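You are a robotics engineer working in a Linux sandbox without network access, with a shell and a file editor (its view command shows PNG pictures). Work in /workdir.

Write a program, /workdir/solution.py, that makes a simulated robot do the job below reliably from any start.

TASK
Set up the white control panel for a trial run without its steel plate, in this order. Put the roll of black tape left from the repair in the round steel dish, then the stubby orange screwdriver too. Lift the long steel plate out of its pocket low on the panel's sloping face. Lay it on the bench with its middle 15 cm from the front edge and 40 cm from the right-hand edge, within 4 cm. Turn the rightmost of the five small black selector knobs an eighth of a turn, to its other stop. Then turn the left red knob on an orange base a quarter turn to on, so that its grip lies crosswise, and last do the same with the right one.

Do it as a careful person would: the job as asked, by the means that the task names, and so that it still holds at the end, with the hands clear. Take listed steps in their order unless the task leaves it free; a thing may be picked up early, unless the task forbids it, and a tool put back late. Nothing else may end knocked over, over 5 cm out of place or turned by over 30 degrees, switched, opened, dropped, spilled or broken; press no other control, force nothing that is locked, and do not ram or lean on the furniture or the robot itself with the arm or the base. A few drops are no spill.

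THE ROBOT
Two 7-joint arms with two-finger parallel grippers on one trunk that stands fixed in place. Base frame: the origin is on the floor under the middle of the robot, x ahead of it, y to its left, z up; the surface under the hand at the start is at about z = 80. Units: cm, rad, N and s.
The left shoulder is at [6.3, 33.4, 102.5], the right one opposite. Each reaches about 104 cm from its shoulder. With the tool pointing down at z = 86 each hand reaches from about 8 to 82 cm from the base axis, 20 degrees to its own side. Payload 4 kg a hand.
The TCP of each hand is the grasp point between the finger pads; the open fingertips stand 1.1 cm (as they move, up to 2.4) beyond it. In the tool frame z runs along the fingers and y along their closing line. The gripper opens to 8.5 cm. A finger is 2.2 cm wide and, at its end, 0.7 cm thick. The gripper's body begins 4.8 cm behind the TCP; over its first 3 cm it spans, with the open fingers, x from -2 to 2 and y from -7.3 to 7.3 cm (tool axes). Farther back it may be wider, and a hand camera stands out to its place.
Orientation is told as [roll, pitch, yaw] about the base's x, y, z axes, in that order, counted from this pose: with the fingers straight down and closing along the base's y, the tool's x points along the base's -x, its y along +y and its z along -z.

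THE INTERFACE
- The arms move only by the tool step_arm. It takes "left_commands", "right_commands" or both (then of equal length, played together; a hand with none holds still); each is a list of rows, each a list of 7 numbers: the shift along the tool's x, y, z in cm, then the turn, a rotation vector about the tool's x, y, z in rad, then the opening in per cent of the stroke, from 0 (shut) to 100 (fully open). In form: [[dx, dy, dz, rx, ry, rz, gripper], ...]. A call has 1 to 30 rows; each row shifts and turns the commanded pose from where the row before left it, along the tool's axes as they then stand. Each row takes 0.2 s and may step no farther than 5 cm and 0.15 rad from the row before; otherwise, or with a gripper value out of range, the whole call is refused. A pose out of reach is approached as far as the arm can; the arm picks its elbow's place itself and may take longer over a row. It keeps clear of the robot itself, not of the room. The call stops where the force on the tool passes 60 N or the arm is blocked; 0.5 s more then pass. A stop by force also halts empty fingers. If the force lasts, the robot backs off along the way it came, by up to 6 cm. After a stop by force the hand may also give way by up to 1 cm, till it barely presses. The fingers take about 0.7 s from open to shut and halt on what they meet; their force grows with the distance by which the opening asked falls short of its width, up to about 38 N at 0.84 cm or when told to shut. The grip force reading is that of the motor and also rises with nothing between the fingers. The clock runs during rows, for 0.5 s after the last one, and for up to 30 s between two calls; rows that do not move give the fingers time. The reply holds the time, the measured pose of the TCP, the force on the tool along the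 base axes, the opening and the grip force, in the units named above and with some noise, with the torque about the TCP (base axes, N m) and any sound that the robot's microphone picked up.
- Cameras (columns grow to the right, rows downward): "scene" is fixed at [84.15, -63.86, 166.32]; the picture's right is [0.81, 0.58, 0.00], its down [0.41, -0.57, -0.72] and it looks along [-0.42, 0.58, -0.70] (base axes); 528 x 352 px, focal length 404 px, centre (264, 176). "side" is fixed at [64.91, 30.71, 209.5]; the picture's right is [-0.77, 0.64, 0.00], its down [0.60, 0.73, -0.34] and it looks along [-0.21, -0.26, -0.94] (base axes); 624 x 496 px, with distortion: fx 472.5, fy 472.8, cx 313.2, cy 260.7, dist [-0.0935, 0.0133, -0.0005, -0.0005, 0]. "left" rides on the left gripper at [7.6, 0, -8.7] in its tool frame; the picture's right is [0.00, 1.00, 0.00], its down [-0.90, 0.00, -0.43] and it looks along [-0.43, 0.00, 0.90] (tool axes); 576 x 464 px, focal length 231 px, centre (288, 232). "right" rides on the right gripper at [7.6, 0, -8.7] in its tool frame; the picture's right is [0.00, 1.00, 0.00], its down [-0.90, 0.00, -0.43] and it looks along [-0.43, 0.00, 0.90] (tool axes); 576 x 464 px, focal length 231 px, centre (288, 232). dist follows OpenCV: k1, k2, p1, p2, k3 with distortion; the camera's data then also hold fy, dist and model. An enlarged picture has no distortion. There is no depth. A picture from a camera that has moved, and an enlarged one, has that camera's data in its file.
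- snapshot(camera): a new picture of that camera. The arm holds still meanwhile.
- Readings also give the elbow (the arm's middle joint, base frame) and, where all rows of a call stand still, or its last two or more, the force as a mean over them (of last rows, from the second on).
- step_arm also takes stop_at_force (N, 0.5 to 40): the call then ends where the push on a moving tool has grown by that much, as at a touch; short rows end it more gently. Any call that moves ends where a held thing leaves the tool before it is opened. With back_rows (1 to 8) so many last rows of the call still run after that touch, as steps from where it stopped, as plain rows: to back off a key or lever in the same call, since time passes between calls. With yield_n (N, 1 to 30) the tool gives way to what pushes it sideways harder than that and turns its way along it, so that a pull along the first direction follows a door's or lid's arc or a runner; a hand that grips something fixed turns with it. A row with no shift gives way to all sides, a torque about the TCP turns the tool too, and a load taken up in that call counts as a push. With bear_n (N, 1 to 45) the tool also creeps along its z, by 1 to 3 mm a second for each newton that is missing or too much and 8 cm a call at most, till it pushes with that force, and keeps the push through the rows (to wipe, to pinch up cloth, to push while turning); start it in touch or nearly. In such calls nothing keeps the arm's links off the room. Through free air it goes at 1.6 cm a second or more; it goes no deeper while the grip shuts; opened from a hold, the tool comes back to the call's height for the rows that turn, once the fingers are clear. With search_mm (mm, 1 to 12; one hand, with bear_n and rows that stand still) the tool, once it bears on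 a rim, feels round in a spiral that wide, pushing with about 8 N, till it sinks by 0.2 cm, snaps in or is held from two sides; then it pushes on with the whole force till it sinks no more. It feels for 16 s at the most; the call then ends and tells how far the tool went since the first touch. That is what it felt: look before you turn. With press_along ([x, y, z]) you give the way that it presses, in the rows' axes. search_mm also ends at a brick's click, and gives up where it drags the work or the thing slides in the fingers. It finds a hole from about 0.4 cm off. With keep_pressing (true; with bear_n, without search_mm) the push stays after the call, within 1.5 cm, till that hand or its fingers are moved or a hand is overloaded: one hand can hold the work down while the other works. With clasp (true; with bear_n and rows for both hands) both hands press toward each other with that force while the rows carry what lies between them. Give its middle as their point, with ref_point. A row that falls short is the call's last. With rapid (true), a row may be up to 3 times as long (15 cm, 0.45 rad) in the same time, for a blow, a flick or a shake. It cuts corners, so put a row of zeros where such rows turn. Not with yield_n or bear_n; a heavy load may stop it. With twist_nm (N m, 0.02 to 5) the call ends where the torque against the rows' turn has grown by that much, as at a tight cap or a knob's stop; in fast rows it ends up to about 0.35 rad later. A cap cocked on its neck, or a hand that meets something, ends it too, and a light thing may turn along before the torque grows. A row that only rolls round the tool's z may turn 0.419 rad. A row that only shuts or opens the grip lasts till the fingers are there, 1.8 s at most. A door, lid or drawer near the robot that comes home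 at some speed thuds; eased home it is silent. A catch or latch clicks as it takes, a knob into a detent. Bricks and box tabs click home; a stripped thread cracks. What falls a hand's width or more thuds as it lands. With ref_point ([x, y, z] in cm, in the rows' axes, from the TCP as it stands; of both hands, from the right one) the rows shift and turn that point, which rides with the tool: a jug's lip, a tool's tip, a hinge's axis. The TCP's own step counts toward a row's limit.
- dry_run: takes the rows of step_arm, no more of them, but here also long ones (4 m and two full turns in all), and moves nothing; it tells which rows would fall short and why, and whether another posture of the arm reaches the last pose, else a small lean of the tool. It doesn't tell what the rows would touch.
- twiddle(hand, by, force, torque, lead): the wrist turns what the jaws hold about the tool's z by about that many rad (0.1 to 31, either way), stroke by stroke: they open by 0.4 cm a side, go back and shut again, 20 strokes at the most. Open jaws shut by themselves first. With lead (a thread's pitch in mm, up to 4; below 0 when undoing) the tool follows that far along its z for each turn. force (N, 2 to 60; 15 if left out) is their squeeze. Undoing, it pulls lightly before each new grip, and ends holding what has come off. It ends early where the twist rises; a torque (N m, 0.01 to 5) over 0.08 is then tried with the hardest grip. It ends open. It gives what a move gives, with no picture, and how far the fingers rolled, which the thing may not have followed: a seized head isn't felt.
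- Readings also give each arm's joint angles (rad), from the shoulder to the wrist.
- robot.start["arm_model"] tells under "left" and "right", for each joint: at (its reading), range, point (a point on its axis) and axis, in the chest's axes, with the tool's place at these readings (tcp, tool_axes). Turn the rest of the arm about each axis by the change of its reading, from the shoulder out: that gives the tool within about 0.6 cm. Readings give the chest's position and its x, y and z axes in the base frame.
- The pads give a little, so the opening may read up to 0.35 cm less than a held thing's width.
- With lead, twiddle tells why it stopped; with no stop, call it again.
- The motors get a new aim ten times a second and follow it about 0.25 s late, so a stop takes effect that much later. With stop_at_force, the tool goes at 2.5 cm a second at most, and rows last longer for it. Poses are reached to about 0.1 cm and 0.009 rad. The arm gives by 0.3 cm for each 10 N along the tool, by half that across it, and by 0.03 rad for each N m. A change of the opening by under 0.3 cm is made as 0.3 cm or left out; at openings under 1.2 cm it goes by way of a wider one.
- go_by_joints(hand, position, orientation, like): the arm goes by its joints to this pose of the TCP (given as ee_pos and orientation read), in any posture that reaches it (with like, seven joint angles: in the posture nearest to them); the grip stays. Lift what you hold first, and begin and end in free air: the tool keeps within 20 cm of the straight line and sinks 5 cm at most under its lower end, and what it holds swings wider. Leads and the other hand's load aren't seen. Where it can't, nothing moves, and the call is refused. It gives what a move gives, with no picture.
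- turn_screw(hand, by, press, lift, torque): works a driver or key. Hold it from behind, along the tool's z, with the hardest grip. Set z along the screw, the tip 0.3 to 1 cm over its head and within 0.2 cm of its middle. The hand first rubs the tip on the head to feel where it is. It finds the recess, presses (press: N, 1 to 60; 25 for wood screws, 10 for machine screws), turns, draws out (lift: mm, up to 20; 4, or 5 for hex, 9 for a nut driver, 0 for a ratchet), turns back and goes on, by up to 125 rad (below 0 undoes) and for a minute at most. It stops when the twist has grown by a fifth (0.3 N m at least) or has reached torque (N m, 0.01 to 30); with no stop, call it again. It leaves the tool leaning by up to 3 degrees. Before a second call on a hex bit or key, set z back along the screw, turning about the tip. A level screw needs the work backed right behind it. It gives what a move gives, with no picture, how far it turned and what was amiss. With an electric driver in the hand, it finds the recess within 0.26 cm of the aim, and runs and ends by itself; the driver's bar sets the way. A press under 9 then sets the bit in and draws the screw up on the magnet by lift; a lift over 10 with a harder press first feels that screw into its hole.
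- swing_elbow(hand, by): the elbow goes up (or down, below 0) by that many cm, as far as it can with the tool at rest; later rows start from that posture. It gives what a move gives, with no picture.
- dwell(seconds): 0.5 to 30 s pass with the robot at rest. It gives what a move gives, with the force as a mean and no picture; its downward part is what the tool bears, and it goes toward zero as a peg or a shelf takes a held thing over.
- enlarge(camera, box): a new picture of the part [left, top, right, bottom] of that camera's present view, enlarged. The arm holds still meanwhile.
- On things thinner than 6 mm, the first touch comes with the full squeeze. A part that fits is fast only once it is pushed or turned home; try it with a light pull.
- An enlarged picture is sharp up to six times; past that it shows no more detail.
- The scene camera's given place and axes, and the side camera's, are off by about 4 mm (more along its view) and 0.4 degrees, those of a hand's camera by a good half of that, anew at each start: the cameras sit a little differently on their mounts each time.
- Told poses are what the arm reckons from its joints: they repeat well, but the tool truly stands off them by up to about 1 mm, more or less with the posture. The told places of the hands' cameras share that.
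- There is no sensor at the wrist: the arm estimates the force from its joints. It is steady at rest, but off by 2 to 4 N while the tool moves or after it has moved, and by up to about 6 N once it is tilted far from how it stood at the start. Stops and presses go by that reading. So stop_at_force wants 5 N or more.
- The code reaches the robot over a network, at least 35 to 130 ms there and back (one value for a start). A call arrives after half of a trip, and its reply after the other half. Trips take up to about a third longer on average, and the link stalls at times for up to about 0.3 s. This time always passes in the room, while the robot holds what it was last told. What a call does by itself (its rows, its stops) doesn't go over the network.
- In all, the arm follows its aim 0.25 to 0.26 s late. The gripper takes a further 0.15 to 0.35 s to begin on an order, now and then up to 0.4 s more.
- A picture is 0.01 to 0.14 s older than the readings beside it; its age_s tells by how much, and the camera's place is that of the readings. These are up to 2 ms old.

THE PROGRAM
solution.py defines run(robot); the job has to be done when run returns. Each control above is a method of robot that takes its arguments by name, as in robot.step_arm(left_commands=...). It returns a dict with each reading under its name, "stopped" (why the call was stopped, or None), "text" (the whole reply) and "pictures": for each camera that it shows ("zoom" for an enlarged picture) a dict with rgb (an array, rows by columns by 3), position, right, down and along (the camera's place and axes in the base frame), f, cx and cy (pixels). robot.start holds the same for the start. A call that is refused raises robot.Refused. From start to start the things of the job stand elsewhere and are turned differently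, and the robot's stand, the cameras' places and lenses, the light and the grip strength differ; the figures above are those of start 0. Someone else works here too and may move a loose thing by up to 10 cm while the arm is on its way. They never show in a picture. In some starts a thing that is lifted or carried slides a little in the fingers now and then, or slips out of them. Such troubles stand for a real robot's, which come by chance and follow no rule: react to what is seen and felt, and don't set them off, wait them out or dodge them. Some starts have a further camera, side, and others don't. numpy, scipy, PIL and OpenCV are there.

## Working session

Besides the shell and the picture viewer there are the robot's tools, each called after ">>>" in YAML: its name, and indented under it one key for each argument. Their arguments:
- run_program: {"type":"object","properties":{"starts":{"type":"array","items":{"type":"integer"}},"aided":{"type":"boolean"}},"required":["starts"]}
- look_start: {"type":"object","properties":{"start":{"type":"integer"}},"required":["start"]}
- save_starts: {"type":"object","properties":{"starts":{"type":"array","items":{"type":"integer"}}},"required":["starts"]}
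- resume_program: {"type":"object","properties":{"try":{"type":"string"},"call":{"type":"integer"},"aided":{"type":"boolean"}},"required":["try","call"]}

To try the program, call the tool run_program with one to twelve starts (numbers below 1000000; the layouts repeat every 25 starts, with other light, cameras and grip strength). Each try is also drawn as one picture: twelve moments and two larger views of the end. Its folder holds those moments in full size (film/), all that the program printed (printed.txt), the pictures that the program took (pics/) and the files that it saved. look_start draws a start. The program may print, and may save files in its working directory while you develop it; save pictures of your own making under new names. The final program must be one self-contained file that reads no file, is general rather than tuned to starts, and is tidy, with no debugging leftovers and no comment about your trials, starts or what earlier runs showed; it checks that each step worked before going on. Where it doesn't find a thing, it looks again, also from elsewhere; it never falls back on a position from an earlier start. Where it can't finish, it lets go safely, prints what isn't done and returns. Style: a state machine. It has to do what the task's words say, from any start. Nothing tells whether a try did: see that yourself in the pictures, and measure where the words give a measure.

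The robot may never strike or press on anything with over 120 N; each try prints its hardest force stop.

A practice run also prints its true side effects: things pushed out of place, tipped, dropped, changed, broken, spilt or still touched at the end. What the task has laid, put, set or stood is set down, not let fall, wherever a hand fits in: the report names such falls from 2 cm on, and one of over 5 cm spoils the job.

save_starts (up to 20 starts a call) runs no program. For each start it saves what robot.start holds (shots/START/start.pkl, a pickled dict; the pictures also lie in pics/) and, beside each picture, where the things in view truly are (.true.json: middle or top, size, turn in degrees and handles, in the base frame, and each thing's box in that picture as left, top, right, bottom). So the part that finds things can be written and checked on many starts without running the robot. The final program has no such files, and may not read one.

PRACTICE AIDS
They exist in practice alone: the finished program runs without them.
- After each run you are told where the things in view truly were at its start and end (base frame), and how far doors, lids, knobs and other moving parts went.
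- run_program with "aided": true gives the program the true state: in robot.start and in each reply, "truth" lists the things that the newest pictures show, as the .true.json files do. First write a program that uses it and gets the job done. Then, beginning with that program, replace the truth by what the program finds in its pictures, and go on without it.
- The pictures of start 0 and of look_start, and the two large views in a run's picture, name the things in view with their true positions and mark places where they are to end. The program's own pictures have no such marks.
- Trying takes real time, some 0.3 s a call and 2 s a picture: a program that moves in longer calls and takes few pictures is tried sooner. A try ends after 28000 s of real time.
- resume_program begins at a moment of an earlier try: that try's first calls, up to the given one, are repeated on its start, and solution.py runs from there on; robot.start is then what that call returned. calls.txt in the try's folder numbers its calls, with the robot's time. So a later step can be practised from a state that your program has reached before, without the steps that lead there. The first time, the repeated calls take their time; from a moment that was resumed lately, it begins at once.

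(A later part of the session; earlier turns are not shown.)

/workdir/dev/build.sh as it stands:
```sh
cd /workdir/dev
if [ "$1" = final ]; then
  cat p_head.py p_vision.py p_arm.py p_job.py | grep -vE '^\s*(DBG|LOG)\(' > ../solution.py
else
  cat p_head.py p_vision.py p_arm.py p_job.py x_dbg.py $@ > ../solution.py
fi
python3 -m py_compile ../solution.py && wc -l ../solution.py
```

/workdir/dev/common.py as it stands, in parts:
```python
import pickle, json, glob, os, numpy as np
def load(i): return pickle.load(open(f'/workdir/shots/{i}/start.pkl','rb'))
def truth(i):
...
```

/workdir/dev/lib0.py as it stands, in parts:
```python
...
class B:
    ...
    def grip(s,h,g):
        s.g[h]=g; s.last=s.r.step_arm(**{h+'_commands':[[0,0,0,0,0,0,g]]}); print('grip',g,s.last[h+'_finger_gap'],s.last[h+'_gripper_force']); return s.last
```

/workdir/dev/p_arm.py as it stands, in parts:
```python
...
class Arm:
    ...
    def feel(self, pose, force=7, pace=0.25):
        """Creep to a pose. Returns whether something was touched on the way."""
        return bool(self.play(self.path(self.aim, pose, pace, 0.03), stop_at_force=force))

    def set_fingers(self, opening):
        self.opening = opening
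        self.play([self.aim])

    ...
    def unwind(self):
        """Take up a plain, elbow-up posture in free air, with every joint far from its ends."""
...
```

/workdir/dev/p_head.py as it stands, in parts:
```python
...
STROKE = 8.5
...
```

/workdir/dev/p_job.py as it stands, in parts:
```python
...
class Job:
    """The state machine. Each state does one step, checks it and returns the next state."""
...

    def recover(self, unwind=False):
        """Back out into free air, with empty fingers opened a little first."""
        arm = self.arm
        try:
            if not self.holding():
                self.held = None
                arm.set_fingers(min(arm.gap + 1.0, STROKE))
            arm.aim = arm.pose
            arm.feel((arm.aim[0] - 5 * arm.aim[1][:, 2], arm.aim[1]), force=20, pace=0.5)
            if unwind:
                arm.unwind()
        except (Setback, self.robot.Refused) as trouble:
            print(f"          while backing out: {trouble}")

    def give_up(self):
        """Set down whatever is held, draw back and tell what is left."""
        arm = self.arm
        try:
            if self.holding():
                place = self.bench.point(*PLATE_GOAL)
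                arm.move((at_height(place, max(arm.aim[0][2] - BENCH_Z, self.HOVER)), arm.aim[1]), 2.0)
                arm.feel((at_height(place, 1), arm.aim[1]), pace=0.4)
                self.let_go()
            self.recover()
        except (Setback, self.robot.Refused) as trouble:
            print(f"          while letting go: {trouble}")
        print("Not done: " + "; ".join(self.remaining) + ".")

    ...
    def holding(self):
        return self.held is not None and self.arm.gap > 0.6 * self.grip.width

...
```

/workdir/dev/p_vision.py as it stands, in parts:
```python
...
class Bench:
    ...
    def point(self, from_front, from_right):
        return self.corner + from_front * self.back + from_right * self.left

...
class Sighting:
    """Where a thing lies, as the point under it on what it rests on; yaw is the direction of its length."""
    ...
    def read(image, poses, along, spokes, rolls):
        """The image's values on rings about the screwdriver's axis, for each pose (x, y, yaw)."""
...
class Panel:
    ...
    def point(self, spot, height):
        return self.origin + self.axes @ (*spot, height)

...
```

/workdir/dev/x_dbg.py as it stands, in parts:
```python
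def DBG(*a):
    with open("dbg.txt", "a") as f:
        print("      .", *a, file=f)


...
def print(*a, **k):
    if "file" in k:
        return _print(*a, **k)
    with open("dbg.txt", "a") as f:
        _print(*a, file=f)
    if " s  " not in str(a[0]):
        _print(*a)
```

View /tmp/a.png

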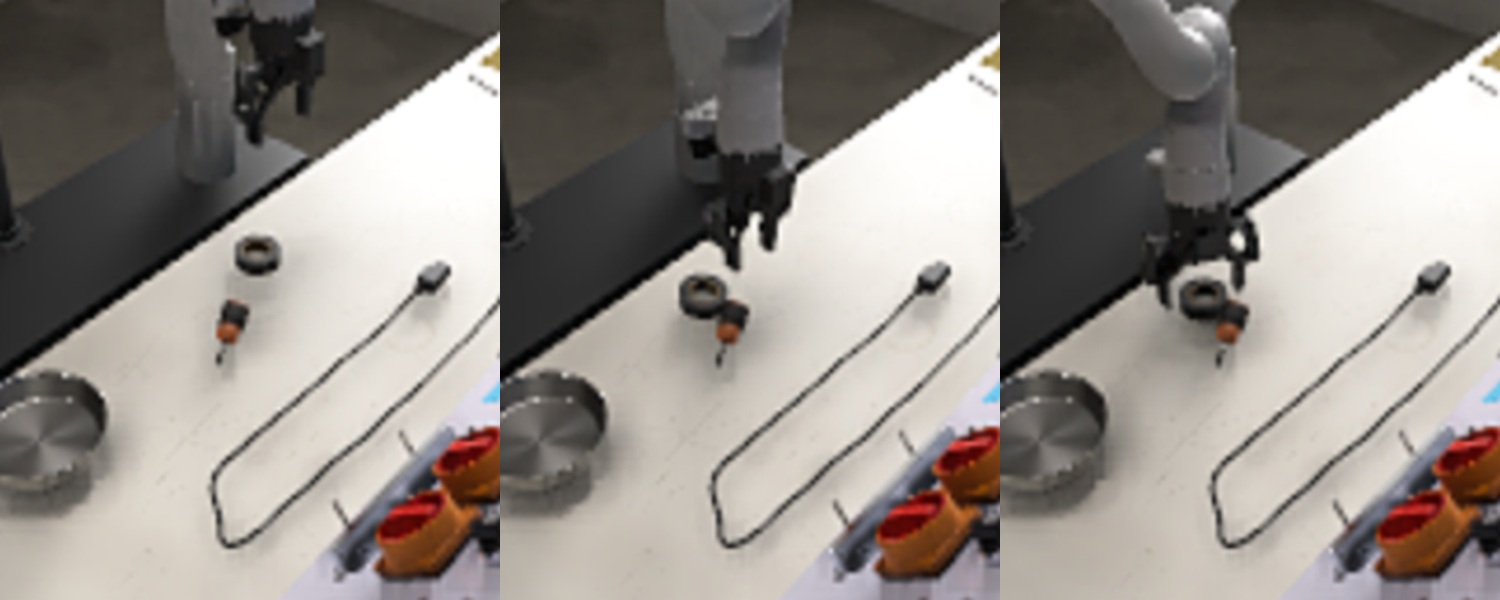

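```bash
cd /workdir; cat dev/p_vision.py
```

```text
# ---------------------------------------------------------------- geometry

def turn(axis, angle):
    return Rotation.from_rotvec(np.asarray(axis, float) * angle).as_matrix()


def unit(vector):
    return vector / max(np.linalg.norm(vector), 1e-9)


def heading(angle):
    return np.array([np.cos(angle), np.sin(angle), 0.0])


def bearing(vector):
    return np.arctan2(vector[1], vector[0])


def wrap(angle, period=2 * np.pi):
    return (angle + period / 2) % period - period / 2


def at_height(point, height):
    """The point moved to this height above the bench."""
    return np.array([point[0], point[1], BENCH_Z + height])


def apart(a, b):
    """Horizontal distance."""
    return float(np.hypot(a[0] - b[0], a[1] - b[1]))


def spread(points, centre):
    """Horizontal distances of many points from a centre."""
    return np.linalg.norm((points - centre)[..., :2], axis=-1)


def yaw_of(axes):
    """The yaw of a tool that points down."""
    return bearing(np.cross(axes[:, 1], Z))


def patch(centre, axis_a, axis_b, span_a, span_b, pitch=0.3):
    """Points that fill a rectangle, given by its spans along two axes."""
    a, b = (np.linspace(low, high, int(np.ceil((high - low) / pitch)) + 1) for low, high in (span_a, span_b))
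    return (centre + a[:, None, None] * axis_a + b[None, :, None] * axis_b).reshape(-1, 3)


# ------------------------------------------------------------------ vision

def blur(image, sigma):
    return cv2.GaussianBlur(image, (0, 0), sigma)


def correlate(image, kernel):
    return cv2.filter2D(image, -1, kernel.astype(np.float32), borderType=cv2.BORDER_CONSTANT)


def sample(image, pixels):
    """The image's values at these (column, row) places."""
    flat = np.asarray(pixels, np.float32).reshape(-1, 2)
    count, width = len(flat), 1024
    grid = np.pad(flat, ((0, -count % width), (0, 0))).reshape(-1, width, 2)
    values = cv2.remap(image, grid, None, cv2.INTER_LINEAR, borderMode=cv2.BORDER_REPLICATE)
    return values.reshape(-1, *image.shape[2:])[:count].reshape(np.shape(pixels)[:-1] + image.shape[2:])


def ramp(values, low, high):
    return np.clip((values - low) / (high - low), 0, 1).astype(np.float32)


class View:
    """A hand camera's picture, white-balanced, with the part that the gripper leaves free."""

    def __init__(self, picture, gap, empty=True, mount=(0,) * 6):
        self.told = (np.array(picture["position"], float), Rotation.from_matrix(
            np.column_stack([picture["right"], picture["down"], picture["along"]])).as_matrix())
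        self.remount(mount)
        self.focal = picture["f"]
        self.centre = np.array([picture["cx"], picture["cy"]]) - 0.5
        rgb = np.asarray(picture["rgb"], np.float32)
        rows, columns = np.indices(rgb.shape[:2])
        across, down = (columns - self.centre[0]) / self.focal, (rows - self.centre[1]) / self.focal
        between = (np.abs(across) < 0.037 * gap - 0.03) & (down < 0.6) & empty
        beside = (np.abs(across) > 0.2 + 0.035 * gap) & (down < 0.2)
        self.free = ((down < 0.06) | between | beside).astype(np.float32)
        self.free[[0, -1]] = self.free[:, [0, -1]] = 0
        pixels = rgb[self.free > 0][::7]
        level = pixels.sum(axis=1)
        low, high = np.percentile(level, [65, 90])
        self.rgb = rgb / np.maximum(np.median(pixels[(level >= low) & (level <= high)], axis=0), 1)
        self.gray = self.rgb.mean(axis=2)

    def remount(self, mount):
        """Correct the camera's told place by a shift and a turn in its own axes."""
        position, axes = self.told
        self.position, self.axes = position + axes @ mount[:3], axes @ turn(mount[3:], 1)

    def project(self, points):
        local = (np.asarray(points) - self.position) @ self.axes
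        return self.centre + self.focal * local[..., :2] / np.maximum(local[..., 2:], 1e-2)

    def ray(self, pixel):
        return unit(self.axes @ np.append((np.asarray(pixel) - self.centre) / self.focal, 1.0))

    def hit(self, pixel, origin, normal):
        ray = self.ray(pixel)
        return self.position + ray * ((origin - self.position) @ normal) / (ray @ normal)

    def sees(self, points):
        return sample(self.free, self.project(points)) > 0.99

    def orange(self):
        """From 0 to 1, how orange each pixel is."""
        red, green, blue = np.moveaxis(blur(self.rgb, 0.6) + 0.03, 2, 0)
        return (ramp((red - blue) / red, 0.3, 0.5) * ramp(green / red, 0.25, 0.36)
                * ramp((red - green) / red, 0.14, 0.26) * ramp(red, 0.18, 0.32))

    def red(self):
        """From 0 to 1, how red each pixel is."""
        red, green, blue = np.moveaxis(blur(self.rgb, 0.6) + 0.02, 2, 0)
        return ramp(1 - green / red, 0.56, 0.7) * ramp(1 - blue / red, 0.35, 0.5)


class Map:
    """A view laid out true to scale on a plane: columns along its first axis, rows along its second."""

    def __init__(self, view, centre, reach, pitch, axes=(X, Y)):
        self.centre, self.pitch, self.axes = np.asarray(centre, float), pitch, np.array(axes)
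        self.middle = int(reach / pitch)
        steps = np.arange(-self.middle, self.middle + 1) * pitch
        self.offsets = np.stack(np.meshgrid(steps, steps), axis=-1)
        self.points = self.centre + self.offsets @ self.axes
        self.pixels = view.project(self.points)
        self.free = (sample(view.free, self.pixels) > 0.99).astype(np.float32)
        self.gray = self.draw(view.gray)

    def draw(self, image):
        return sample(image, self.pixels)

    def cells(self, points):
        return (np.asarray(points) - self.centre) @ self.axes.T / self.pitch + self.middle

    def stencil(self, reach):
        """Offsets along both axes of the cells of a kernel."""
        half = int(np.ceil(reach / self.pitch))
        return np.meshgrid(*[np.arange(-half, half + 1) * self.pitch] * 2)

    def mean(self, image, kernel):
        """The mean under the kernel, of what is in sight, at every cell."""
        return correlate(image * self.free, kernel) / np.maximum(correlate(self.free, kernel), 1e-3)

    def seen(self, kernel):
        return correlate(self.free, kernel) / kernel.sum()

    def box_mean(self, image, span_a, span_b):
        """At every cell, the mean over the rectangle at these offsets, and how much of it is in sight."""
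        (a0, a1), (b0, b1) = (np.round(np.array(span) / self.pitch + 0.499).astype(int) for span in (span_a, span_b))
        size = (max(a1 - a0, 1), max(b1 - b0, 1))
        shift = np.float32([[1, 0, -a0], [0, 1, -b0]])
        total, seen = (cv2.warpAffine(cv2.blur(layer, size, anchor=(0, 0), borderType=cv2.BORDER_CONSTANT),
                                      shift, image.shape[::-1]) for layer in (image * self.free, self.free))
        return total / np.maximum(seen, 1e-3), seen

    def edges(self, faint=0.035):
        """Edge directions as doubled angles, of a length near 1 wherever the slope is more than faint."""
        smooth = blur(np.log(self.gray + 0.15), 0.9)
        dx, dy = (cv2.Sobel(smooth, cv2.CV_32F, *order, scale=1 / 8) for order in ((1, 0), (0, 1)))
        weight = cv2.erode(self.free, np.ones((5, 5))) / (dx * dx + dy * dy + faint ** 2)
        return (dx * dx - dy * dy) * weight, 2 * dx * dy * weight

    def peak(self, score):
        """The best place of a score, to a fraction of a cell, and the score there."""
        row, column = np.unravel_index(np.argmax(score), score.shape)
        rows, columns = slice(max(row - 2, 0), row + 3), slice(max(column - 2, 0), column + 3)
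        best = float(score[row, column])
        weight = np.maximum(score[rows, columns] - best + 0.12 * abs(best) + 1e-6, 0)
        return np.tensordot(weight, self.points[rows, columns], 2) / weight.sum(), best


class Bench:
    """The bench's front right corner and the directions of its edges."""

    def __init__(self, corner, yaw):
        self.corner, self.yaw = corner, yaw
        self.back, self.left = heading(yaw), heading(yaw + np.pi / 2)

    def point(self, from_front, from_right):
        return self.corner + from_front * self.back + from_right * self.left

    def holds(self, points, margin=0.0):
        """Whether points lie over the work area, at least this far in from the edges."""
        back, left = (points - self.corner) @ self.back, (points - self.corner) @ self.left
        return (back > margin) & (back < 46) & (left > margin) & (left < 88)


def find_bench(view):
    """The corner where a bright top steps down to darker things, all along its front and its right side."""
    def corner_at(yaw, centre, reach, pitch):
        plan = Map(view, centre, reach, pitch, (heading(yaw), heading(yaw + np.pi / 2)))
        score = plan.free
        for order, length in ((1, 48), (-1, 30)):
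            inside, seen_in = plan.box_mean(plan.gray, *((0, 2), (-1, 1))[::order])
            outside, seen_out = plan.box_mean(plan.gray, *((-2, 0), (-1, 1))[::order])
            drop = np.maximum(1 - outside / (inside + 0.01), 0)
            step = drop / (drop + 0.2) * ramp(inside, 0.45, 0.65) * (seen_in * seen_out > 0.9)
            edge, seen = plan.box_mean(step, *((-pitch / 2, pitch / 2), (0, length))[::order])
            score = score * edge * (seen > 0.35)
        bright = ramp(plan.gray, 0.6, 0.85)
        top = plan.box_mean(bright, (0, 24), (0, 40))[0]
        before = plan.box_mean(bright, (-14, 0), (0, 48))[0]
        beside = plan.box_mean(bright, (0, 30), (-20, 0))[0]
        return (*plan.peak(score * ramp(top - before, 0.15, 0.5) * ramp(top - beside, 0.1, 0.5)), yaw)

    start = at_height(view.position + 10 * X - 5 * Y, 0)
    corner, _, yaw = max((corner_at(a, start, 70, 1.0) for a in np.radians(np.arange(-24, 25, 3))),
                         key=lambda found: found[1])
    corner, score, yaw = max((corner_at(yaw + a, corner, 52, 0.4) for a in np.radians(np.arange(-2, 2.1, 0.5))),
                             key=lambda found: found[1])
    return Bench(corner, yaw) if score > 0.15 else None


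class Sighting:
    """Where a thing lies, as the point under it on what it rests on; yaw is the direction of its length."""

    def __init__(self, place, score=0.0, yaw=0.0, on_edge=False):
        self.place, self.score, self.yaw, self.on_edge = place, score, yaw, on_edge


def best_of(sightings):
    return max(filter(None, sightings), key=lambda seen: seen.score, default=None)


def find_tape(view, bench, near, reach):
    """A thin pale ring, the core, inside an evenly black one."""
    plan = Map(view, near + TAPE_HEIGHT * Z, reach + 4, 0.12 + reach / 600)
    a, b = plan.stencil(3.2)
    radius = np.hypot(a, b)
    core = (radius > TAPE_CORE[0]) & (radius < TAPE_CORE[1])
    black = (radius > TAPE_CORE[1] + 0.3) & (radius < TAPE_RADIUS - 0.25)
    contrasts = []
    for sector in range(6):
        part = np.abs(wrap(np.arctan2(b, a) - sector * np.pi / 3)) < np.pi / 6
        pale, dark = plan.mean(plan.gray, core & part), plan.mean(plan.gray, black & part)
        contrasts.append((pale - dark) / (pale + dark + 0.05) * ramp(-dark, -0.6, -0.45))
    score = (np.min(contrasts, axis=0) + np.mean(contrasts, axis=0)) / 2
    place, best = plan.peak(score * (plan.seen(black) > 0.85) * bench.holds(plan.points, -1))
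    return Sighting(place - TAPE_HEIGHT * Z, best) if best > 0.14 else None


def find_dish(view, bench, near, reach):
    """A circle of the rim's size at the rim's height, with the darker wall inside it."""
    plan = Map(view, near + DISH_HEIGHT * Z, reach + 9, 0.14 + reach / 600)
    a, b = plan.stencil(8)
    radius, doubled = np.hypot(a, b), 2 * np.arctan2(b, a)
    rim = np.exp(-((radius - DISH_RADIUS + 0.05) / 0.15) ** 2)
    cosine, sine = plan.edges()
    fit = (correlate(cosine, rim * np.cos(doubled)) + correlate(sine, rim * np.sin(doubled))) / rim.sum()
    seen = plan.seen(rim)
    wall = plan.mean(plan.gray, (radius > DISH_FLOOR_RADIUS) & (radius < DISH_RADIUS - 0.2))
    place, best = plan.peak(fit / np.maximum(seen, 0.6) * (seen > 0.35) * ramp(-wall, -0.85, -0.65)
                            * bench.holds(plan.points, 1))
    return Sighting(place - DISH_HEIGHT * Z, best) if best > 0.45 else None


def find_driver(view, bench, near, reach):
    """A handle with an orange collar and butt and black rubber between them; the shaft tells its two ends apart."""
    orange = view.orange() * view.free
    black = ramp(-view.rgb.max(axis=2), -0.55, -0.35) * (1 - view.red()) * view.free
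    plain = ramp(view.gray, 0.35, 0.6) * (1 - orange)
    shade = np.log(blur(view.gray, 0.7) + 0.15)
    stations = np.arange(-3.0, 2.1, 0.2)
    radii = np.interp(stations, *DRIVER_PROFILE.T)
    collar, butt = stations < DRIVER_RUBBER[0], stations > DRIVER_RUBBER[1]
    rubber = ~collar & ~butt
    face, flanks = np.radians([-55, -25, 0, 25, 55]), np.radians([-90, 90])

    def read(image, poses, along, spokes, rolls):
        """The image's values on rings about the screwdriver's axis, for each pose (x, y, yaw)."""
        grip = np.column_stack([poses[:, :2], np.full(len(poses), near[2] + DRIVER_AXIS_HEIGHT)])
        axis = np.column_stack([np.cos(poses[:, 2]), np.sin(poses[:, 2]), np.zeros(len(poses))])
        side = np.cross(axis, view.position - grip)
        side /= np.linalg.norm(side, axis=1, keepdims=True)
        outward = np.cos(rolls)[:, None] * np.cross(side, axis)[:, None] + np.sin(rolls)[:, None] * side[:, None]
        centres = grip[:, None] + along[:, None] * axis[:, None]
        return sample(image, view.project(centres[:, :, None] + spokes[:, None, None] * outward[:, None]))

    def handle_fit(poses):
        def mean(image, part):
            return read(image, poses, stations[part], radii[part], face).mean(axis=(1, 2))

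        round_it = read(plain, poses, stations, radii + 0.4, flanks).mean(axis=(1, 2))
        return np.sqrt(mean(black, rubber) * (mean(orange, collar) + mean(orange, butt)) / 2) * (0.7 + 0.3 * round_it)

    def shaft_fit(poses):
        steel = np.linspace(DRIVER_TIP + 0.6, -3.9, 8)
        line = read(shade, poses, steel, np.full(8, 0.1), flanks).mean(axis=2, keepdims=True)
        return ramp((read(shade, poses, steel, np.full(8, 0.75), flanks) - line).min(axis=2), 0.05, 0.5).mean(axis=1)

    def fit(poses):
        return handle_fit(poses) * (0.6 + 0.4 * shaft_fit(poses))

    plan = Map(view, near + 2.5 * Z, reach + 3, 0.25)
    spots = blur(plan.draw(orange), 2.5) * bench.holds(plan.points, -1)
    steps = np.arange(-3.2, 3.3, 0.8)
    grid = np.array(list(itertools.product(steps, steps, np.radians(np.arange(0, 360, 15)))))
    grid_fine = np.array(list(itertools.product(*[np.arange(-0.6, 0.7, 0.2)] * 2, np.radians(np.arange(-15, 16, 3)))))
    found = []
    for _ in range(3):
        spot, strength = plan.peak(spots)
        if strength < 0.15:
            break
        spots = spots * (spread(plan.points, spot) > 3)
        poses = grid + [spot[0], spot[1], 0]
        scores = handle_fit(poses)
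        one_way = np.cos(poses[:, 2] - poses[np.argmax(scores), 2]) > 0
        for half in (one_way, ~one_way):
            poses_near = poses[np.argmax(scores * half)] + grid_fine
            pose = poses_near[np.argmax(fit(poses_near))]
            result = minimize(lambda p: -fit(p[None])[0], pose, method="Nelder-Mead", options=dict(
                initial_simplex=np.vstack([pose, pose + np.diag([0.2, 0.2, 0.05])]), xatol=0.01, fatol=1e-3))
            found.append(Sighting(np.append(result.x[:2], near[2]), -result.fun, wrap(result.x[2])))
    DBG('drv', [round(x.score, 2) for x in found])
    best = best_of(found)
    return best if best and best.score > 0.35 else None


def outline_fit(plan, width):
    """At every cell, how plainly the plate's outline shows all round it, lying along the map's first axis."""
    along, half, line = plan.edges(0.02)[0], PLATE_LENGTH / 2, np.array([-1, 1]) * max(plan.pitch, 0.12)
    stretches = []
    for sign in (-1, 1):
        stretches += [plan.box_mean(-along, (start, start + half / 2), sign * width / 2 + line)[0]
                      for start in np.arange(-half, half - 1, half / 2)]
        stretches.append(plan.box_mean(along, sign * half + line, (-0.4 * width, 0.4 * width))[0])
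    return np.exp(np.mean(np.log(np.maximum(stretches, 0.03)), axis=0))


def find_plate(view, bench, near, reach):
    """The outline of the plate's upper face, whether it lies flat or stands on its long edge."""
    def best_at(width, yaw, centre, reach, pitch):
        top = (PLATE_WIDTH + PLATE_THICKNESS - width) * Z
        plan = Map(view, centre + top, reach + 10, pitch, (heading(yaw), heading(yaw + np.pi / 2)))
        place, score = plan.peak(outline_fit(plan, width) * bench.holds(plan.points, 1))
        return Sighting(place - top, score, yaw, on_edge=width == PLATE_THICKNESS)

    def search(width):
        rough = best_of(best_at(width, a, near, reach, 0.3) for a in np.radians(np.arange(0, 180, 4)))
        return best_of(best_at(width, rough.yaw + a, rough.place, 2, 0.15) for a in np.radians(np.arange(-3, 3.1, 1)))

    flat = search(PLATE_WIDTH)
    return flat if flat.score > 0.42 else None


class Panel:
    """The panel's sloping face; its axes are up the slope, to the left and out of the face."""

    def __init__(self, origin, yaw):
        self.origin, self.yaw = origin, yaw
        self.axes = turn(Z, yaw) @ turn(Y, -PANEL_SLOPE)
        self.up, self.left, self.out = self.axes.T

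    def point(self, spot, height):
        return self.origin + self.axes @ (*spot, height)

    def tool(self, roll):
        """The tool square to the face, rolled clockwise from where it closes crosswise with its camera below."""
        return self.axes @ TOOL_DOWN @ turn(Z, roll)

    def map(self, view, centre, reach, pitch, angle=0.0):
        """A map parallel to the face, whose first axis is turned clockwise by this angle from up the slope."""
        return Map(view, centre, reach, pitch, (self.axes @ turn(Z, -angle)).T[:2])


def find_panel(view, yaw):
    """A first fix of the panel from its two red knobs in orange collars, side by side."""
    red = cv2.morphologyEx((view.red() * view.free > 0.5).astype(np.uint8), cv2.MORPH_CLOSE, np.ones((3, 3)))
    orange, knobs = view.orange(), []
    for contour in cv2.findContours(red, cv2.RETR_EXTERNAL, cv2.CHAIN_APPROX_NONE)[0]:
        hull = cv2.convexHull(contour)
        moments = cv2.moments(hull)
        if moments["m00"] < 150:
            continue
        inner = cv2.fillConvexPoly(np.zeros_like(red), hull, 1)
        collar = cv2.dilate(inner, np.ones((7, 7))) > inner
        if orange[collar].mean() > 0.25:
            knobs.append((np.array([moments["m10"], moments["m01"]]) / moments["m00"], hull[:, 0]))
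    level, spacing = Panel(np.zeros(3), yaw), LEFT_ISOLATOR[1] - RIGHT_ISOLATOR[1]
    fixes = []
    for pair in itertools.permutations(knobs, 2):
        rays = np.column_stack([view.ray(pair[0][0]), -view.ray(pair[1][0])])
        depths = np.linalg.lstsq(rays, spacing * level.left, rcond=None)[0]
        if depths.min() < 10:
            continue
        middle = view.position + rays @ (depths * [0.5, -0.5])
        misfit = np.linalg.norm(rays @ depths - spacing * level.left)
        for pixel, hull in pair:
            spokes = [view.hit(p, middle, level.out) - view.hit(pixel, middle, level.out) for p in hull]
            misfit += abs(np.median(np.linalg.norm(spokes, axis=1)) - CUP_RADIUS)
        fixes.append((misfit, middle - CUP_HEIGHT * level.out))
    misfit, origin = min(fixes, key=lambda fix: fix[0], default=(np.inf, None))
    return Panel(origin, yaw) if misfit < 1.5 else None


def find_isolator(view, panel, spot):
    """A red knob's middle, from the rim of its cup, and the direction of its grip (up to a half turn)."""
    plan = panel.map(view, panel.point(spot, CUP_HEIGHT), 5.5, 0.06)
    red = plan.draw(view.red())
    radius = np.hypot(*plan.stencil(CUP_RADIUS + 0.6))
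    score = plan.mean(red, radius < CUP_RADIUS) - plan.mean(red, (radius > CUP_RADIUS) & (radius < CUP_RADIUS + 0.5))
    middle, best = plan.peak(score * (np.linalg.norm(plan.offsets, axis=-1) < 2))
    if best < 0.4:
        return None
    angles = np.linspace(0, 2 * np.pi, 72, endpoint=False)
    spokes, radii = np.column_stack([np.cos(angles), np.sin(angles)]), np.linspace(-0.5, 0.5, 41) + CUP_RADIUS
    cells = plan.cells(middle + radii[None, :, None] * (spokes @ plan.axes)[:, None])
    fall = -np.diff(sample(blur(red, 1.2), cells), axis=1)
    weight = np.maximum(fall, 0) ** 2 + 1e-9
    reach = weight @ (radii[1:] + radii[:-1]) / 2 / weight.sum(axis=1)
    good = (sample(plan.free, cells).min(axis=1) > 0.99) & (np.maximum(fall, 0).sum(axis=1) > 0.4)
    if good.sum() < 45:
        return None
    circle = least_squares(lambda c: (spokes @ c[:2] + c[2] - reach)[good], [0, 0, CUP_RADIUS],
                           loss="cauchy", f_scale=0.04).x
    middle = middle + circle[:2] @ plan.axes
    grip = panel.map(view, middle + (BAR_HEIGHT - CUP_HEIGHT) * panel.out, 2.0, 0.05)
    shade = blur(grip.draw(view.rgb[..., 0] + view.rgb[..., 1]), 1.5)
    dy, dx = np.gradient(shade)
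    normal = np.sum((dx + 1j * dy) ** 2 * (np.linalg.norm(grip.offsets, axis=-1) < 1.4) * grip.free)
    return Sighting(middle, best, wrap(np.pi / 4 - np.angle(normal) / 2, np.pi) + np.pi / 4)


def find_selector(view, panel, spot):
    """A selector's middle and direction, from the white pointer on its black grip."""
    def best_at(angle):
        plan = panel.map(view, panel.point(spot, SELECTOR_HEIGHT), 2.6, 0.04, angle)
        shade = np.log(plan.gray + 0.1)

        def mean(span_a, span_b):
            return plan.box_mean(shade, span_a, span_b)[0]

        pointer, seen = plan.box_mean(shade, POINTER, (-0.08, 0.08))
        flanks = np.maximum(mean(POINTER, (0.2, 0.36)), mean(POINTER, (-0.36, -0.2)))
        tail = mean((-0.6, POINTER[0] - 0.05), (-0.12, 0.12))
        score = np.sqrt(np.maximum(pointer - flanks, 0) * np.maximum(pointer - tail, 0))
        return Sighting(*plan.peak(score * (seen > 0.99) * (np.linalg.norm(plan.offsets, axis=-1) < 0.9)), angle)

    rough = best_of(map(best_at, np.radians(np.arange(-18, 64, 9))))
    fine = best_of(map(best_at, rough.yaw + np.radians(np.arange(-6, 6.1, 1.5))))
    return fine if fine.score > 0.45 else None


def find_pocketed_plate(view, panel):
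    """The outline of the plate's edge, where it stands out of its pocket."""
    plan = panel.map(view, panel.point(POCKET, PLATE_PROUD), 11.5, 0.08, np.pi / 2)
    near = (np.abs(plan.offsets) < (1.0, 1.0)).all(axis=-1)
    place, best = plan.peak(outline_fit(plan, PLATE_THICKNESS) * near)
    return Sighting(place, best) if best > 0.3 else None


def panel_marks(view, panel):
    """The knobs that this view shows, each as its place on the panel and its pixel."""
    wanted = ([(find_isolator, spot, CUP_HEIGHT) for spot in (LEFT_ISOLATOR, RIGHT_ISOLATOR)]
              + [(find_selector, spot, SELECTOR_HEIGHT) for spot in SELECTORS[:3]])
    found = [(spot, height, finder(view, panel, spot)) for finder, spot, height in wanted]
    return [(view, spot, height, view.project(seen.place)) for spot, height, seen in found if seen]


def fit_panel(panel, yaw, marks):
    """Fit the panel's place and the camera's seat on the hand to the marks of all views.

    Returns the panel, the camera's correction and the typical miss in cm.
    """
    def misses(guess):
        face, errors = Panel(guess[:3], guess[3]), []
        for view, spot, height, pixel in marks:
            view.remount(guess[4:])
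            point = face.point(spot, height)
            errors.append(face.axes.T[:2] @ (view.hit(pixel, point, face.out) - point))
        return np.ravel(errors)

    spreads = np.array([0.02] + [0.2] * 3 + [0.004] * 3)
    start = np.array([*panel.origin, yaw, 0, 0, 0, 0, 0, 0])
    best = least_squares(lambda guess: np.append(misses(guess) / 0.05, (guess - start)[3:] / spreads),
                         start, loss="soft_l1", f_scale=2.0, x_scale=np.append([0.2] * 3, spreads)).x
    return Panel(best[:3], best[3]), best[4:], float(np.percentile(np.abs(misses(best)), 75))
```

```bash
cd /workdir; python - <<'E'
import re
p='dev/p_job.py'; s=open(p).read()
old=s[s.index("    def recover(self, unwind=False):"):s.index("    def give_up(self):")]
new='''    def recover(self, unwind=False):
        """Back out into free air, with empty fingers opened a little first."""
        arm = self.arm
        try:
            arm.readings.update(self.robot.dwell(seconds=1.0))
            arm.aim = arm.pose
            if not self.holding():
                if self.held:
                    self.held.seen = Sighting(self.bench.under(arm.aim[0]))
                self.held = None
                arm.set_fingers(min(arm.gap + 1.0, STROKE))
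            arm.feel((arm.aim[0] - 5 * arm.aim[1][:, 2], arm.aim[1]), force=20, pace=0.5)
            if unwind:
                arm.unwind()
        except (Setback, self.robot.Refused) as trouble:
            print(f"          while backing out: {trouble}")

'''
s=s.replace(old,new); open(p,'w').write(s)
p='dev/p_vision.py'; s=open(p).read()
s=s.replace('''    def holds(self, points, margin=0.0):''','''    def under(self, point):
        """Where a thing that falls from this point comes to lie, roughly: in front of the panel at the farthest."""
        return self.point(min((point - self.corner) @ self.back, 30), (point - self.corner) @ self.left)

    def holds(self, points, margin=0.0):''')
open(p,'w').write(s)
import pickle
keys={tuple(round(v,1) for v in pickle.load(open(f'shots/{i}/start.pkl','rb'))['right_ee_pos']):i for i in range(25)}
open('dev/x_keys.py','w').write("\n\nKEYS = %r\n\n\ndef start_number(robot):\n    return KEYS.get(tuple(round(v, 1) for v in robot.start['right_ee_pos']), -1)\n"%keys)
print(len(keys))
E
cat > dev/x_drop.py <<'E'


DROPS = dict(zip(range(25), [3, 6, 8, 10, 12, 14, 16, 19, 22, 25, 28, 32] * 3))


class Dropper:
    def __init__(self, robot, at, name):
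        self._robot, self._at, self._count, self.job, self._name = robot, at, 0, None, name

    def __getattr__(self, name):
        return getattr(self._robot, name)

    def step_arm(self, **k):
        key = next(n for n in k if n.endswith("_commands"))
        rows = k[key]
        if self._at is not None and self.job.held and self.job.held.name == self._name and rows[0][6] == 0:
            if self._count + len(rows) >= self._at:
                n = self._at - self._count
                wide = min(100, 100 * (self.job.grip.width + 0.9) / 8.5)
                tail = [r[:6] + [wide] for r in (rows[n:n + 2] + [[0.0] * 7] * 3)[:3]]
                reply = self._robot.step_arm(**{key: (rows[:n] + tail)[-30:]})
                reply = self._robot.step_arm(**{key: [[0.0] * 7]})
                DBG("DROPPED at row", self._at, reply[key[:-9] + "_ee_pos"], reply["text"][-200:])
                self._at = None
                reply["stopped"] = "stopped: the held thing left the tool"
                return reply
            self._count += len(rows)
        return self._robot.step_arm(**k)


def run(robot):
    proxy = Dropper(robot, DROPS[start_number(robot)], "plate")
    job = proxy.job = Job(proxy)
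    job.done = {"put the tape in the dish", "put the screwdriver in the dish", "turn the rightmost selector",
                "turn the left red knob on", "turn the right red knob on", "check that it all holds"}
    job.TRIES = 3
    job.run()
E
sh dev/build.sh x_keys.py x_drop.py
```

```text
24
1410 ../solution.py
```

>>> run_program:
  starts: [0,1,2,3,4,5,6,7,8,9,10,11]

```text
start 0: the program ran to its end; ended at 134 s after 83 calls; force stops 0; side effects: none; picture: runs/012_start0/film.png
truly, at the start (base frame, cm): insulating tape middle [16.2, 22.2, 80.9], turned -2.0 degrees; steel parts dish middle [27.5, -29.3, 82.1], turned 139.0 degrees; stubby screwdriver middle [31.3, 9.3, 81.6], turned 174.0 degrees; steel armature plate middle [63.6, -15.1, 92.0], turned -90.0 degrees; bench front strip top [27.0, 12.0, 80.0], turned -90.0 degrees; fifth selector knob middle [75.0, -23.2, 105.3], turned to 0.0 degrees (shut 0.0, open 45.0); left isolator knob middle [69.0, -14.3, 100.6], turned to 0.0 degrees (shut 0.0, open 90.0); right isolator knob middle [69.1, -22.6, 100.6], turned to 0.0 degrees (shut 0.0, open 90.0); first selector knob middle [75.0, 3.6, 105.3], turned to 0.0 degrees (shut 0.0, open 45.0); mains lead middle [46.9, 11.6, 80.5]; second selector knob middle [75.0, -3.1, 105.3], turned to 0.0 degrees (shut 0.0, open 45.0); third selector knob middle [75.0, -9.8, 105.3], turned to 0.0 degrees (shut 0.0, open 45.0); mains lead connector middle [42.8, 24.4, 81.0], turned 0.0 degrees; first breaker switch middle [80.2, 4.4, 109.5], turned to -0.0 degrees (shut 0.0, open 76.0); second breaker switch middle [80.2, 2.6, 109.5], turned to -0.0 degrees (shut 0.0, open 76.0); third breaker switch middle [80.2, 0.8, 109.5], turned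 to -0.0 degrees (shut 0.0, open 76.0)
truly, at the end (base frame, cm): insulating tape middle [16.2, 22.2, 80.9], turned -2.0 degrees; steel parts dish middle [27.5, -29.3, 82.1], turned 139.0 degrees; stubby screwdriver middle [31.3, 9.3, 81.6], turned 174.0 degrees; steel armature plate middle [29.3, -4.6, 80.5], turned -90.0 degrees; bench front strip top [27.0, 12.0, 80.0], turned -90.0 degrees; fifth selector knob middle [75.0, -23.2, 105.3], turned to 0.0 degrees (shut 0.0, open 45.0); left isolator knob middle [69.0, -14.3, 100.6], turned to 0.0 degrees (shut 0.0, open 90.0); right isolator knob middle [69.1, -22.6, 100.6], turned to 0.0 degrees (shut 0.0, open 90.0); mains lead middle [46.9, 11.6, 80.5]; bolt middle [22.0, 74.0, 80.9], turned -20.0 degrees; wing nut middle [30.0, 73.5, 81.0], turned -40.0 degrees; nut middle [36.0, 72.0, 80.4], turned -80.0 degrees; mains lead connector middle [42.8, 24.4, 81.0], turned 0.0 degrees; sponge middle [45.0, 65.0, 81.6]; mains lead plug middle [48.3, 55.0, 82.5], turned -90.0 degrees; cartridge fuse middle [51.0, 71.0, 81.1], turned 0.0 degrees
truly, parts that move: fifth selector knob turns from 0 (shut) to 45 (open) degrees: 0 at the start, 0 to 0 on the way, 0 at the end; left isolator knob turns from 0 (shut) to 90 (open) degrees: 0 at the start, 0 to 0 on the way, 0 at the end; right isolator knob turns from 0 (shut) to 90 (open) degrees: 0 at the start, 0 to 0 on the way, 0 at the end; first selector knob turns from 0 (shut) to 45 (open) degrees: 0 at the start, 0 to 0 on the way, 0 at the end; second selector knob turns from 0 (shut) to 45 (open) degrees: 0 at the start, 0 to 0 on the way, 0 at the end; third selector knob turns from 0 (shut) to 45 (open) degrees: 0 at the start, 0 to 0 on the way, 0 at the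 end; first breaker switch turns from 0 (shut) to 76 (open) degrees: -0 at the start, -0 to -0 on the way, -0 at the end; second breaker switch turns from 0 (shut) to 76 (open) degrees: -0 at the start, -0 to -0 on the way, -0 at the end
          setback: the plate has slipped out of the fingers
          setback: the plate is not to be seen
Not done: lay the plate on the bench.

start 1: the program ran to its end; ended at 62 s after 38 calls; force stops 0; side effects: none; picture: runs/012_start1/film.png
truly, at the start (base frame, cm): insulating tape middle [30.1, 21.2, 80.9], turned 4.0 degrees; steel parts dish middle [34.3, -25.1, 82.1], turned -133.0 degrees; stubby screwdriver middle [35.2, 6.9, 81.6], turned 154.0 degrees; steel armature plate middle [68.6, -10.1, 92.0], turned -90.0 degrees; bench front strip top [32.0, 17.0, 80.0], turned -90.0 degrees; fifth selector knob middle [80.0, -18.2, 105.3], turned to 0.0 degrees (shut 0.0, open 45.0); left isolator knob middle [74.0, -9.3, 100.6], turned to 0.0 degrees (shut 0.0, open 90.0); right isolator knob middle [74.1, -17.6, 100.6], turned to 0.0 degrees (shut 0.0, open 90.0); mains lead middle [51.9, 16.6, 80.5]
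truly, at the end (base frame, cm): insulating tape middle [30.1, 21.2, 80.9], turned 4.0 degrees; steel parts dish middle [34.3, -25.1, 82.1], turned -133.0 degrees; stubby screwdriver middle [35.2, 6.9, 81.6], turned 152.0 degrees; steel armature plate middle [30.5, 1.0, 80.5], turned -76.0 degrees; bench front strip top [32.0, 17.0, 80.0], turned -90.0 degrees; fifth selector knob middle [80.0, -18.2, 105.3], turned to 0.0 degrees (shut 0.0, open 45.0); left isolator knob middle [74.0, -9.3, 100.6], turned to 0.0 degrees (shut 0.0, open 90.0); right isolator knob middle [74.1, -17.6, 100.6], turned to 0.0 degrees (shut 0.0, open 90.0); bolt middle [27.0, 79.0, 80.9], turned -20.0 degrees; wing nut middle [35.0, 78.5, 81.0], turned -40.0 degrees; nut middle [41.0, 77.0, 80.4], turned -80.0 degrees; mains lead middle [51.9, 16.6, 80.5]; sponge middle [50.0, 70.0, 81.6]; mains lead plug middle [53.3, 60.0, 82.5], turned -90.0 degrees; bench socket knob middle [57.0, 52.5, 83.2], turned to 45.0 degrees (shut -45.0, open 45.0); mains lead connector middle [47.8, 29.4, 81.0], turned 0.0 degrees
truly, parts that move: fifth selector knob turns from 0 (shut) to 45 (open) degrees: 0 at the start, 0 to 0 on the way, 0 at the end; left isolator knob turns from 0 (shut) to 90 (open) degrees: 0 at the start, 0 to 0 on the way, 0 at the end; right isolator knob turns from 0 (shut) to 90 (open) degrees: 0 at the start, 0 to 0 on the way, 0 at the end; bench socket knob turns from -45 (shut) to 45 (open) degrees: 45 at the start, 45 to 45 on the way, 45 at the end; fourth selector knob turns from 0 (shut) to 45 (open) degrees: 0 at the start, 0 to 0 on the way, 0 at the end; third selector knob turns from 0 (shut) to 45 (open) degrees: 0 at the start, 0 to 0 on the way, 0 at the end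; second selector knob turns from 0 (shut) to 45 (open) degrees: 0 at the start, 0 to 0 on the way, 0 at the end; twelfth breaker switch turns from 0 (shut) to 76 (open) degrees: -0 at the start, -0 to -0 on the way, -0 at the end
The job is done.

start 2: the program ran to its end; ended at 129 s after 79 calls; force stops 0; side effects: none; picture: runs/012_start2/film.png
truly, at the start (base frame, cm): insulating tape middle [31.3, 23.4, 80.9], turned 175.0 degrees; steel parts dish middle [29.2, -23.4, 82.1], turned 87.0 degrees; stubby screwdriver middle [35.5, 10.7, 81.6], turned 142.0 degrees; steel armature plate middle [63.6, -10.1, 92.0], turned -90.0 degrees; bench front strip top [27.0, 17.0, 80.0], turned -90.0 degrees; fifth selector knob middle [75.0, -18.2, 105.3], turned to 0.0 degrees (shut 0.0, open 45.0); left isolator knob middle [69.0, -9.3, 100.6], turned to 0.0 degrees (shut 0.0, open 90.0); right isolator knob middle [69.1, -17.6, 100.6], turned to 0.0 degrees (shut 0.0, open 90.0); first selector knob middle [75.0, 8.6, 105.3], turned to 0.0 degrees (shut 0.0, open 45.0); second selector knob middle [75.0, 1.9, 105.3], turned to 0.0 degrees (shut 0.0, open 45.0); mains lead middle [46.9, 16.6, 80.5]; fourth selector knob middle [75.0, -11.5, 105.3], turned to 0.0 degrees (shut 0.0, open 45.0)
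truly, at the end (base frame, cm): insulating tape middle [31.3, 23.4, 80.9], turned 175.0 degrees; steel parts dish middle [29.2, -23.4, 82.1], turned 87.0 degrees; stubby screwdriver middle [35.5, 10.7, 81.6], turned 142.0 degrees; steel armature plate middle [29.9, 0.2, 80.5], turned -90.0 degrees; bench front strip top [27.0, 17.0, 80.0], turned -90.0 degrees; fifth selector knob middle [75.0, -18.2, 105.3], turned to 0.0 degrees (shut 0.0, open 45.0); left isolator knob middle [69.0, -9.3, 100.6], turned to 0.0 degrees (shut 0.0, open 90.0); right isolator knob middle [69.1, -17.6, 100.6], turned to 0.0 degrees (shut 0.0, open 90.0); mains lead middle [46.9, 16.6, 80.5]; bolt middle [22.0, 79.0, 80.9], turned -20.0 degrees; wing nut middle [30.0, 78.5, 81.0], turned -40.0 degrees; mains lead connector middle [42.8, 29.4, 81.0], turned 0.0 degrees; nut middle [36.0, 77.0, 80.4], turned -80.0 degrees; sponge middle [45.0, 70.0, 81.6]; mains lead plug middle [48.3, 60.0, 82.5], turned -90.0 degrees; bench socket knob middle [52.0, 52.5, 83.2], turned to 45.0 degrees (shut -45.0, open 45.0)
truly, parts that move: fifth selector knob turns from 0 (shut) to 45 (open) degrees: 0 at the start, 0 to 0 on the way, 0 at the end; left isolator knob turns from 0 (shut) to 90 (open) degrees: 0 at the start, 0 to 0 on the way, 0 at the end; right isolator knob turns from 0 (shut) to 90 (open) degrees: 0 at the start, 0 to 0 on the way, 0 at the end; first selector knob turns from 0 (shut) to 45 (open) degrees: 0 at the start, 0 to 0 on the way, 0 at the end; second selector knob turns from 0 (shut) to 45 (open) degrees: 0 at the start, 0 to 0 on the way, 0 at the end; fourth selector knob turns from 0 (shut) to 45 (open) degrees: 0 at the start, 0 to 0 on the way, 0 at the end;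 bench socket knob turns from -45 (shut) to 45 (open) degrees: 45 at the start, 45 to 45 on the way, 45 at the end; third selector knob turns from 0 (shut) to 45 (open) degrees: 0 at the start, 0 to 0 on the way, 0 at the end
          setback: the right arm was stopped: the held thing left the tool
          setback: the plate is not to be seen
Not done: lay the plate on the bench.

start 3: the program ran to its end; ended at 91 s after 66 calls; force stops 0; side effects: armature was dropped, not set down; steel armature plate was let fall 15 cm into its place; picture: runs/012_start3/film.png
truly, at the start (base frame, cm): insulating tape middle [17.5, 9.6, 80.9], turned 69.0 degrees; steel parts dish middle [22.1, -20.2, 82.1], turned 131.0 degrees; stubby screwdriver middle [35.6, 1.6, 81.6], turned 82.0 degrees; steel armature plate middle [63.6, -10.1, 92.0], turned -90.0 degrees; bench front strip top [27.0, 17.0, 80.0], turned -90.0 degrees; fifth selector knob middle [75.0, -18.2, 105.3], turned to 0.0 degrees (shut 0.0, open 45.0); left isolator knob middle [69.0, -9.3, 100.6], turned to 0.0 degrees (shut 0.0, open 90.0); right isolator knob middle [69.1, -17.6, 100.6], turned to 0.0 degrees (shut 0.0, open 90.0); first selector knob middle [75.0, 8.6, 105.3], turned to 0.0 degrees (shut 0.0, open 45.0); second selector knob middle [75.0, 1.9, 105.3], turned to 0.0 degrees (shut 0.0, open 45.0); mains lead middle [46.9, 16.6, 80.5]; third selector knob middle [75.0, -4.8, 105.3], turned to 0.0 degrees (shut 0.0, open 45.0); second breaker switch middle [80.2, 7.6, 109.5], turned to -0.0 degrees (shut 0.0, open 76.0); third breaker switch middle [80.2, 5.8, 109.5], turned to -0.0 degrees (shut 0.0, open 76.0); first breaker switch middle [80.2, 9.4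, 109.5], turned to -0.0 degrees (shut 0.0, open 76.0); fourth breaker switch middle [80.2, 4.0, 109.5], turned to -0.0 degrees (shut 0.0, open 76.0)
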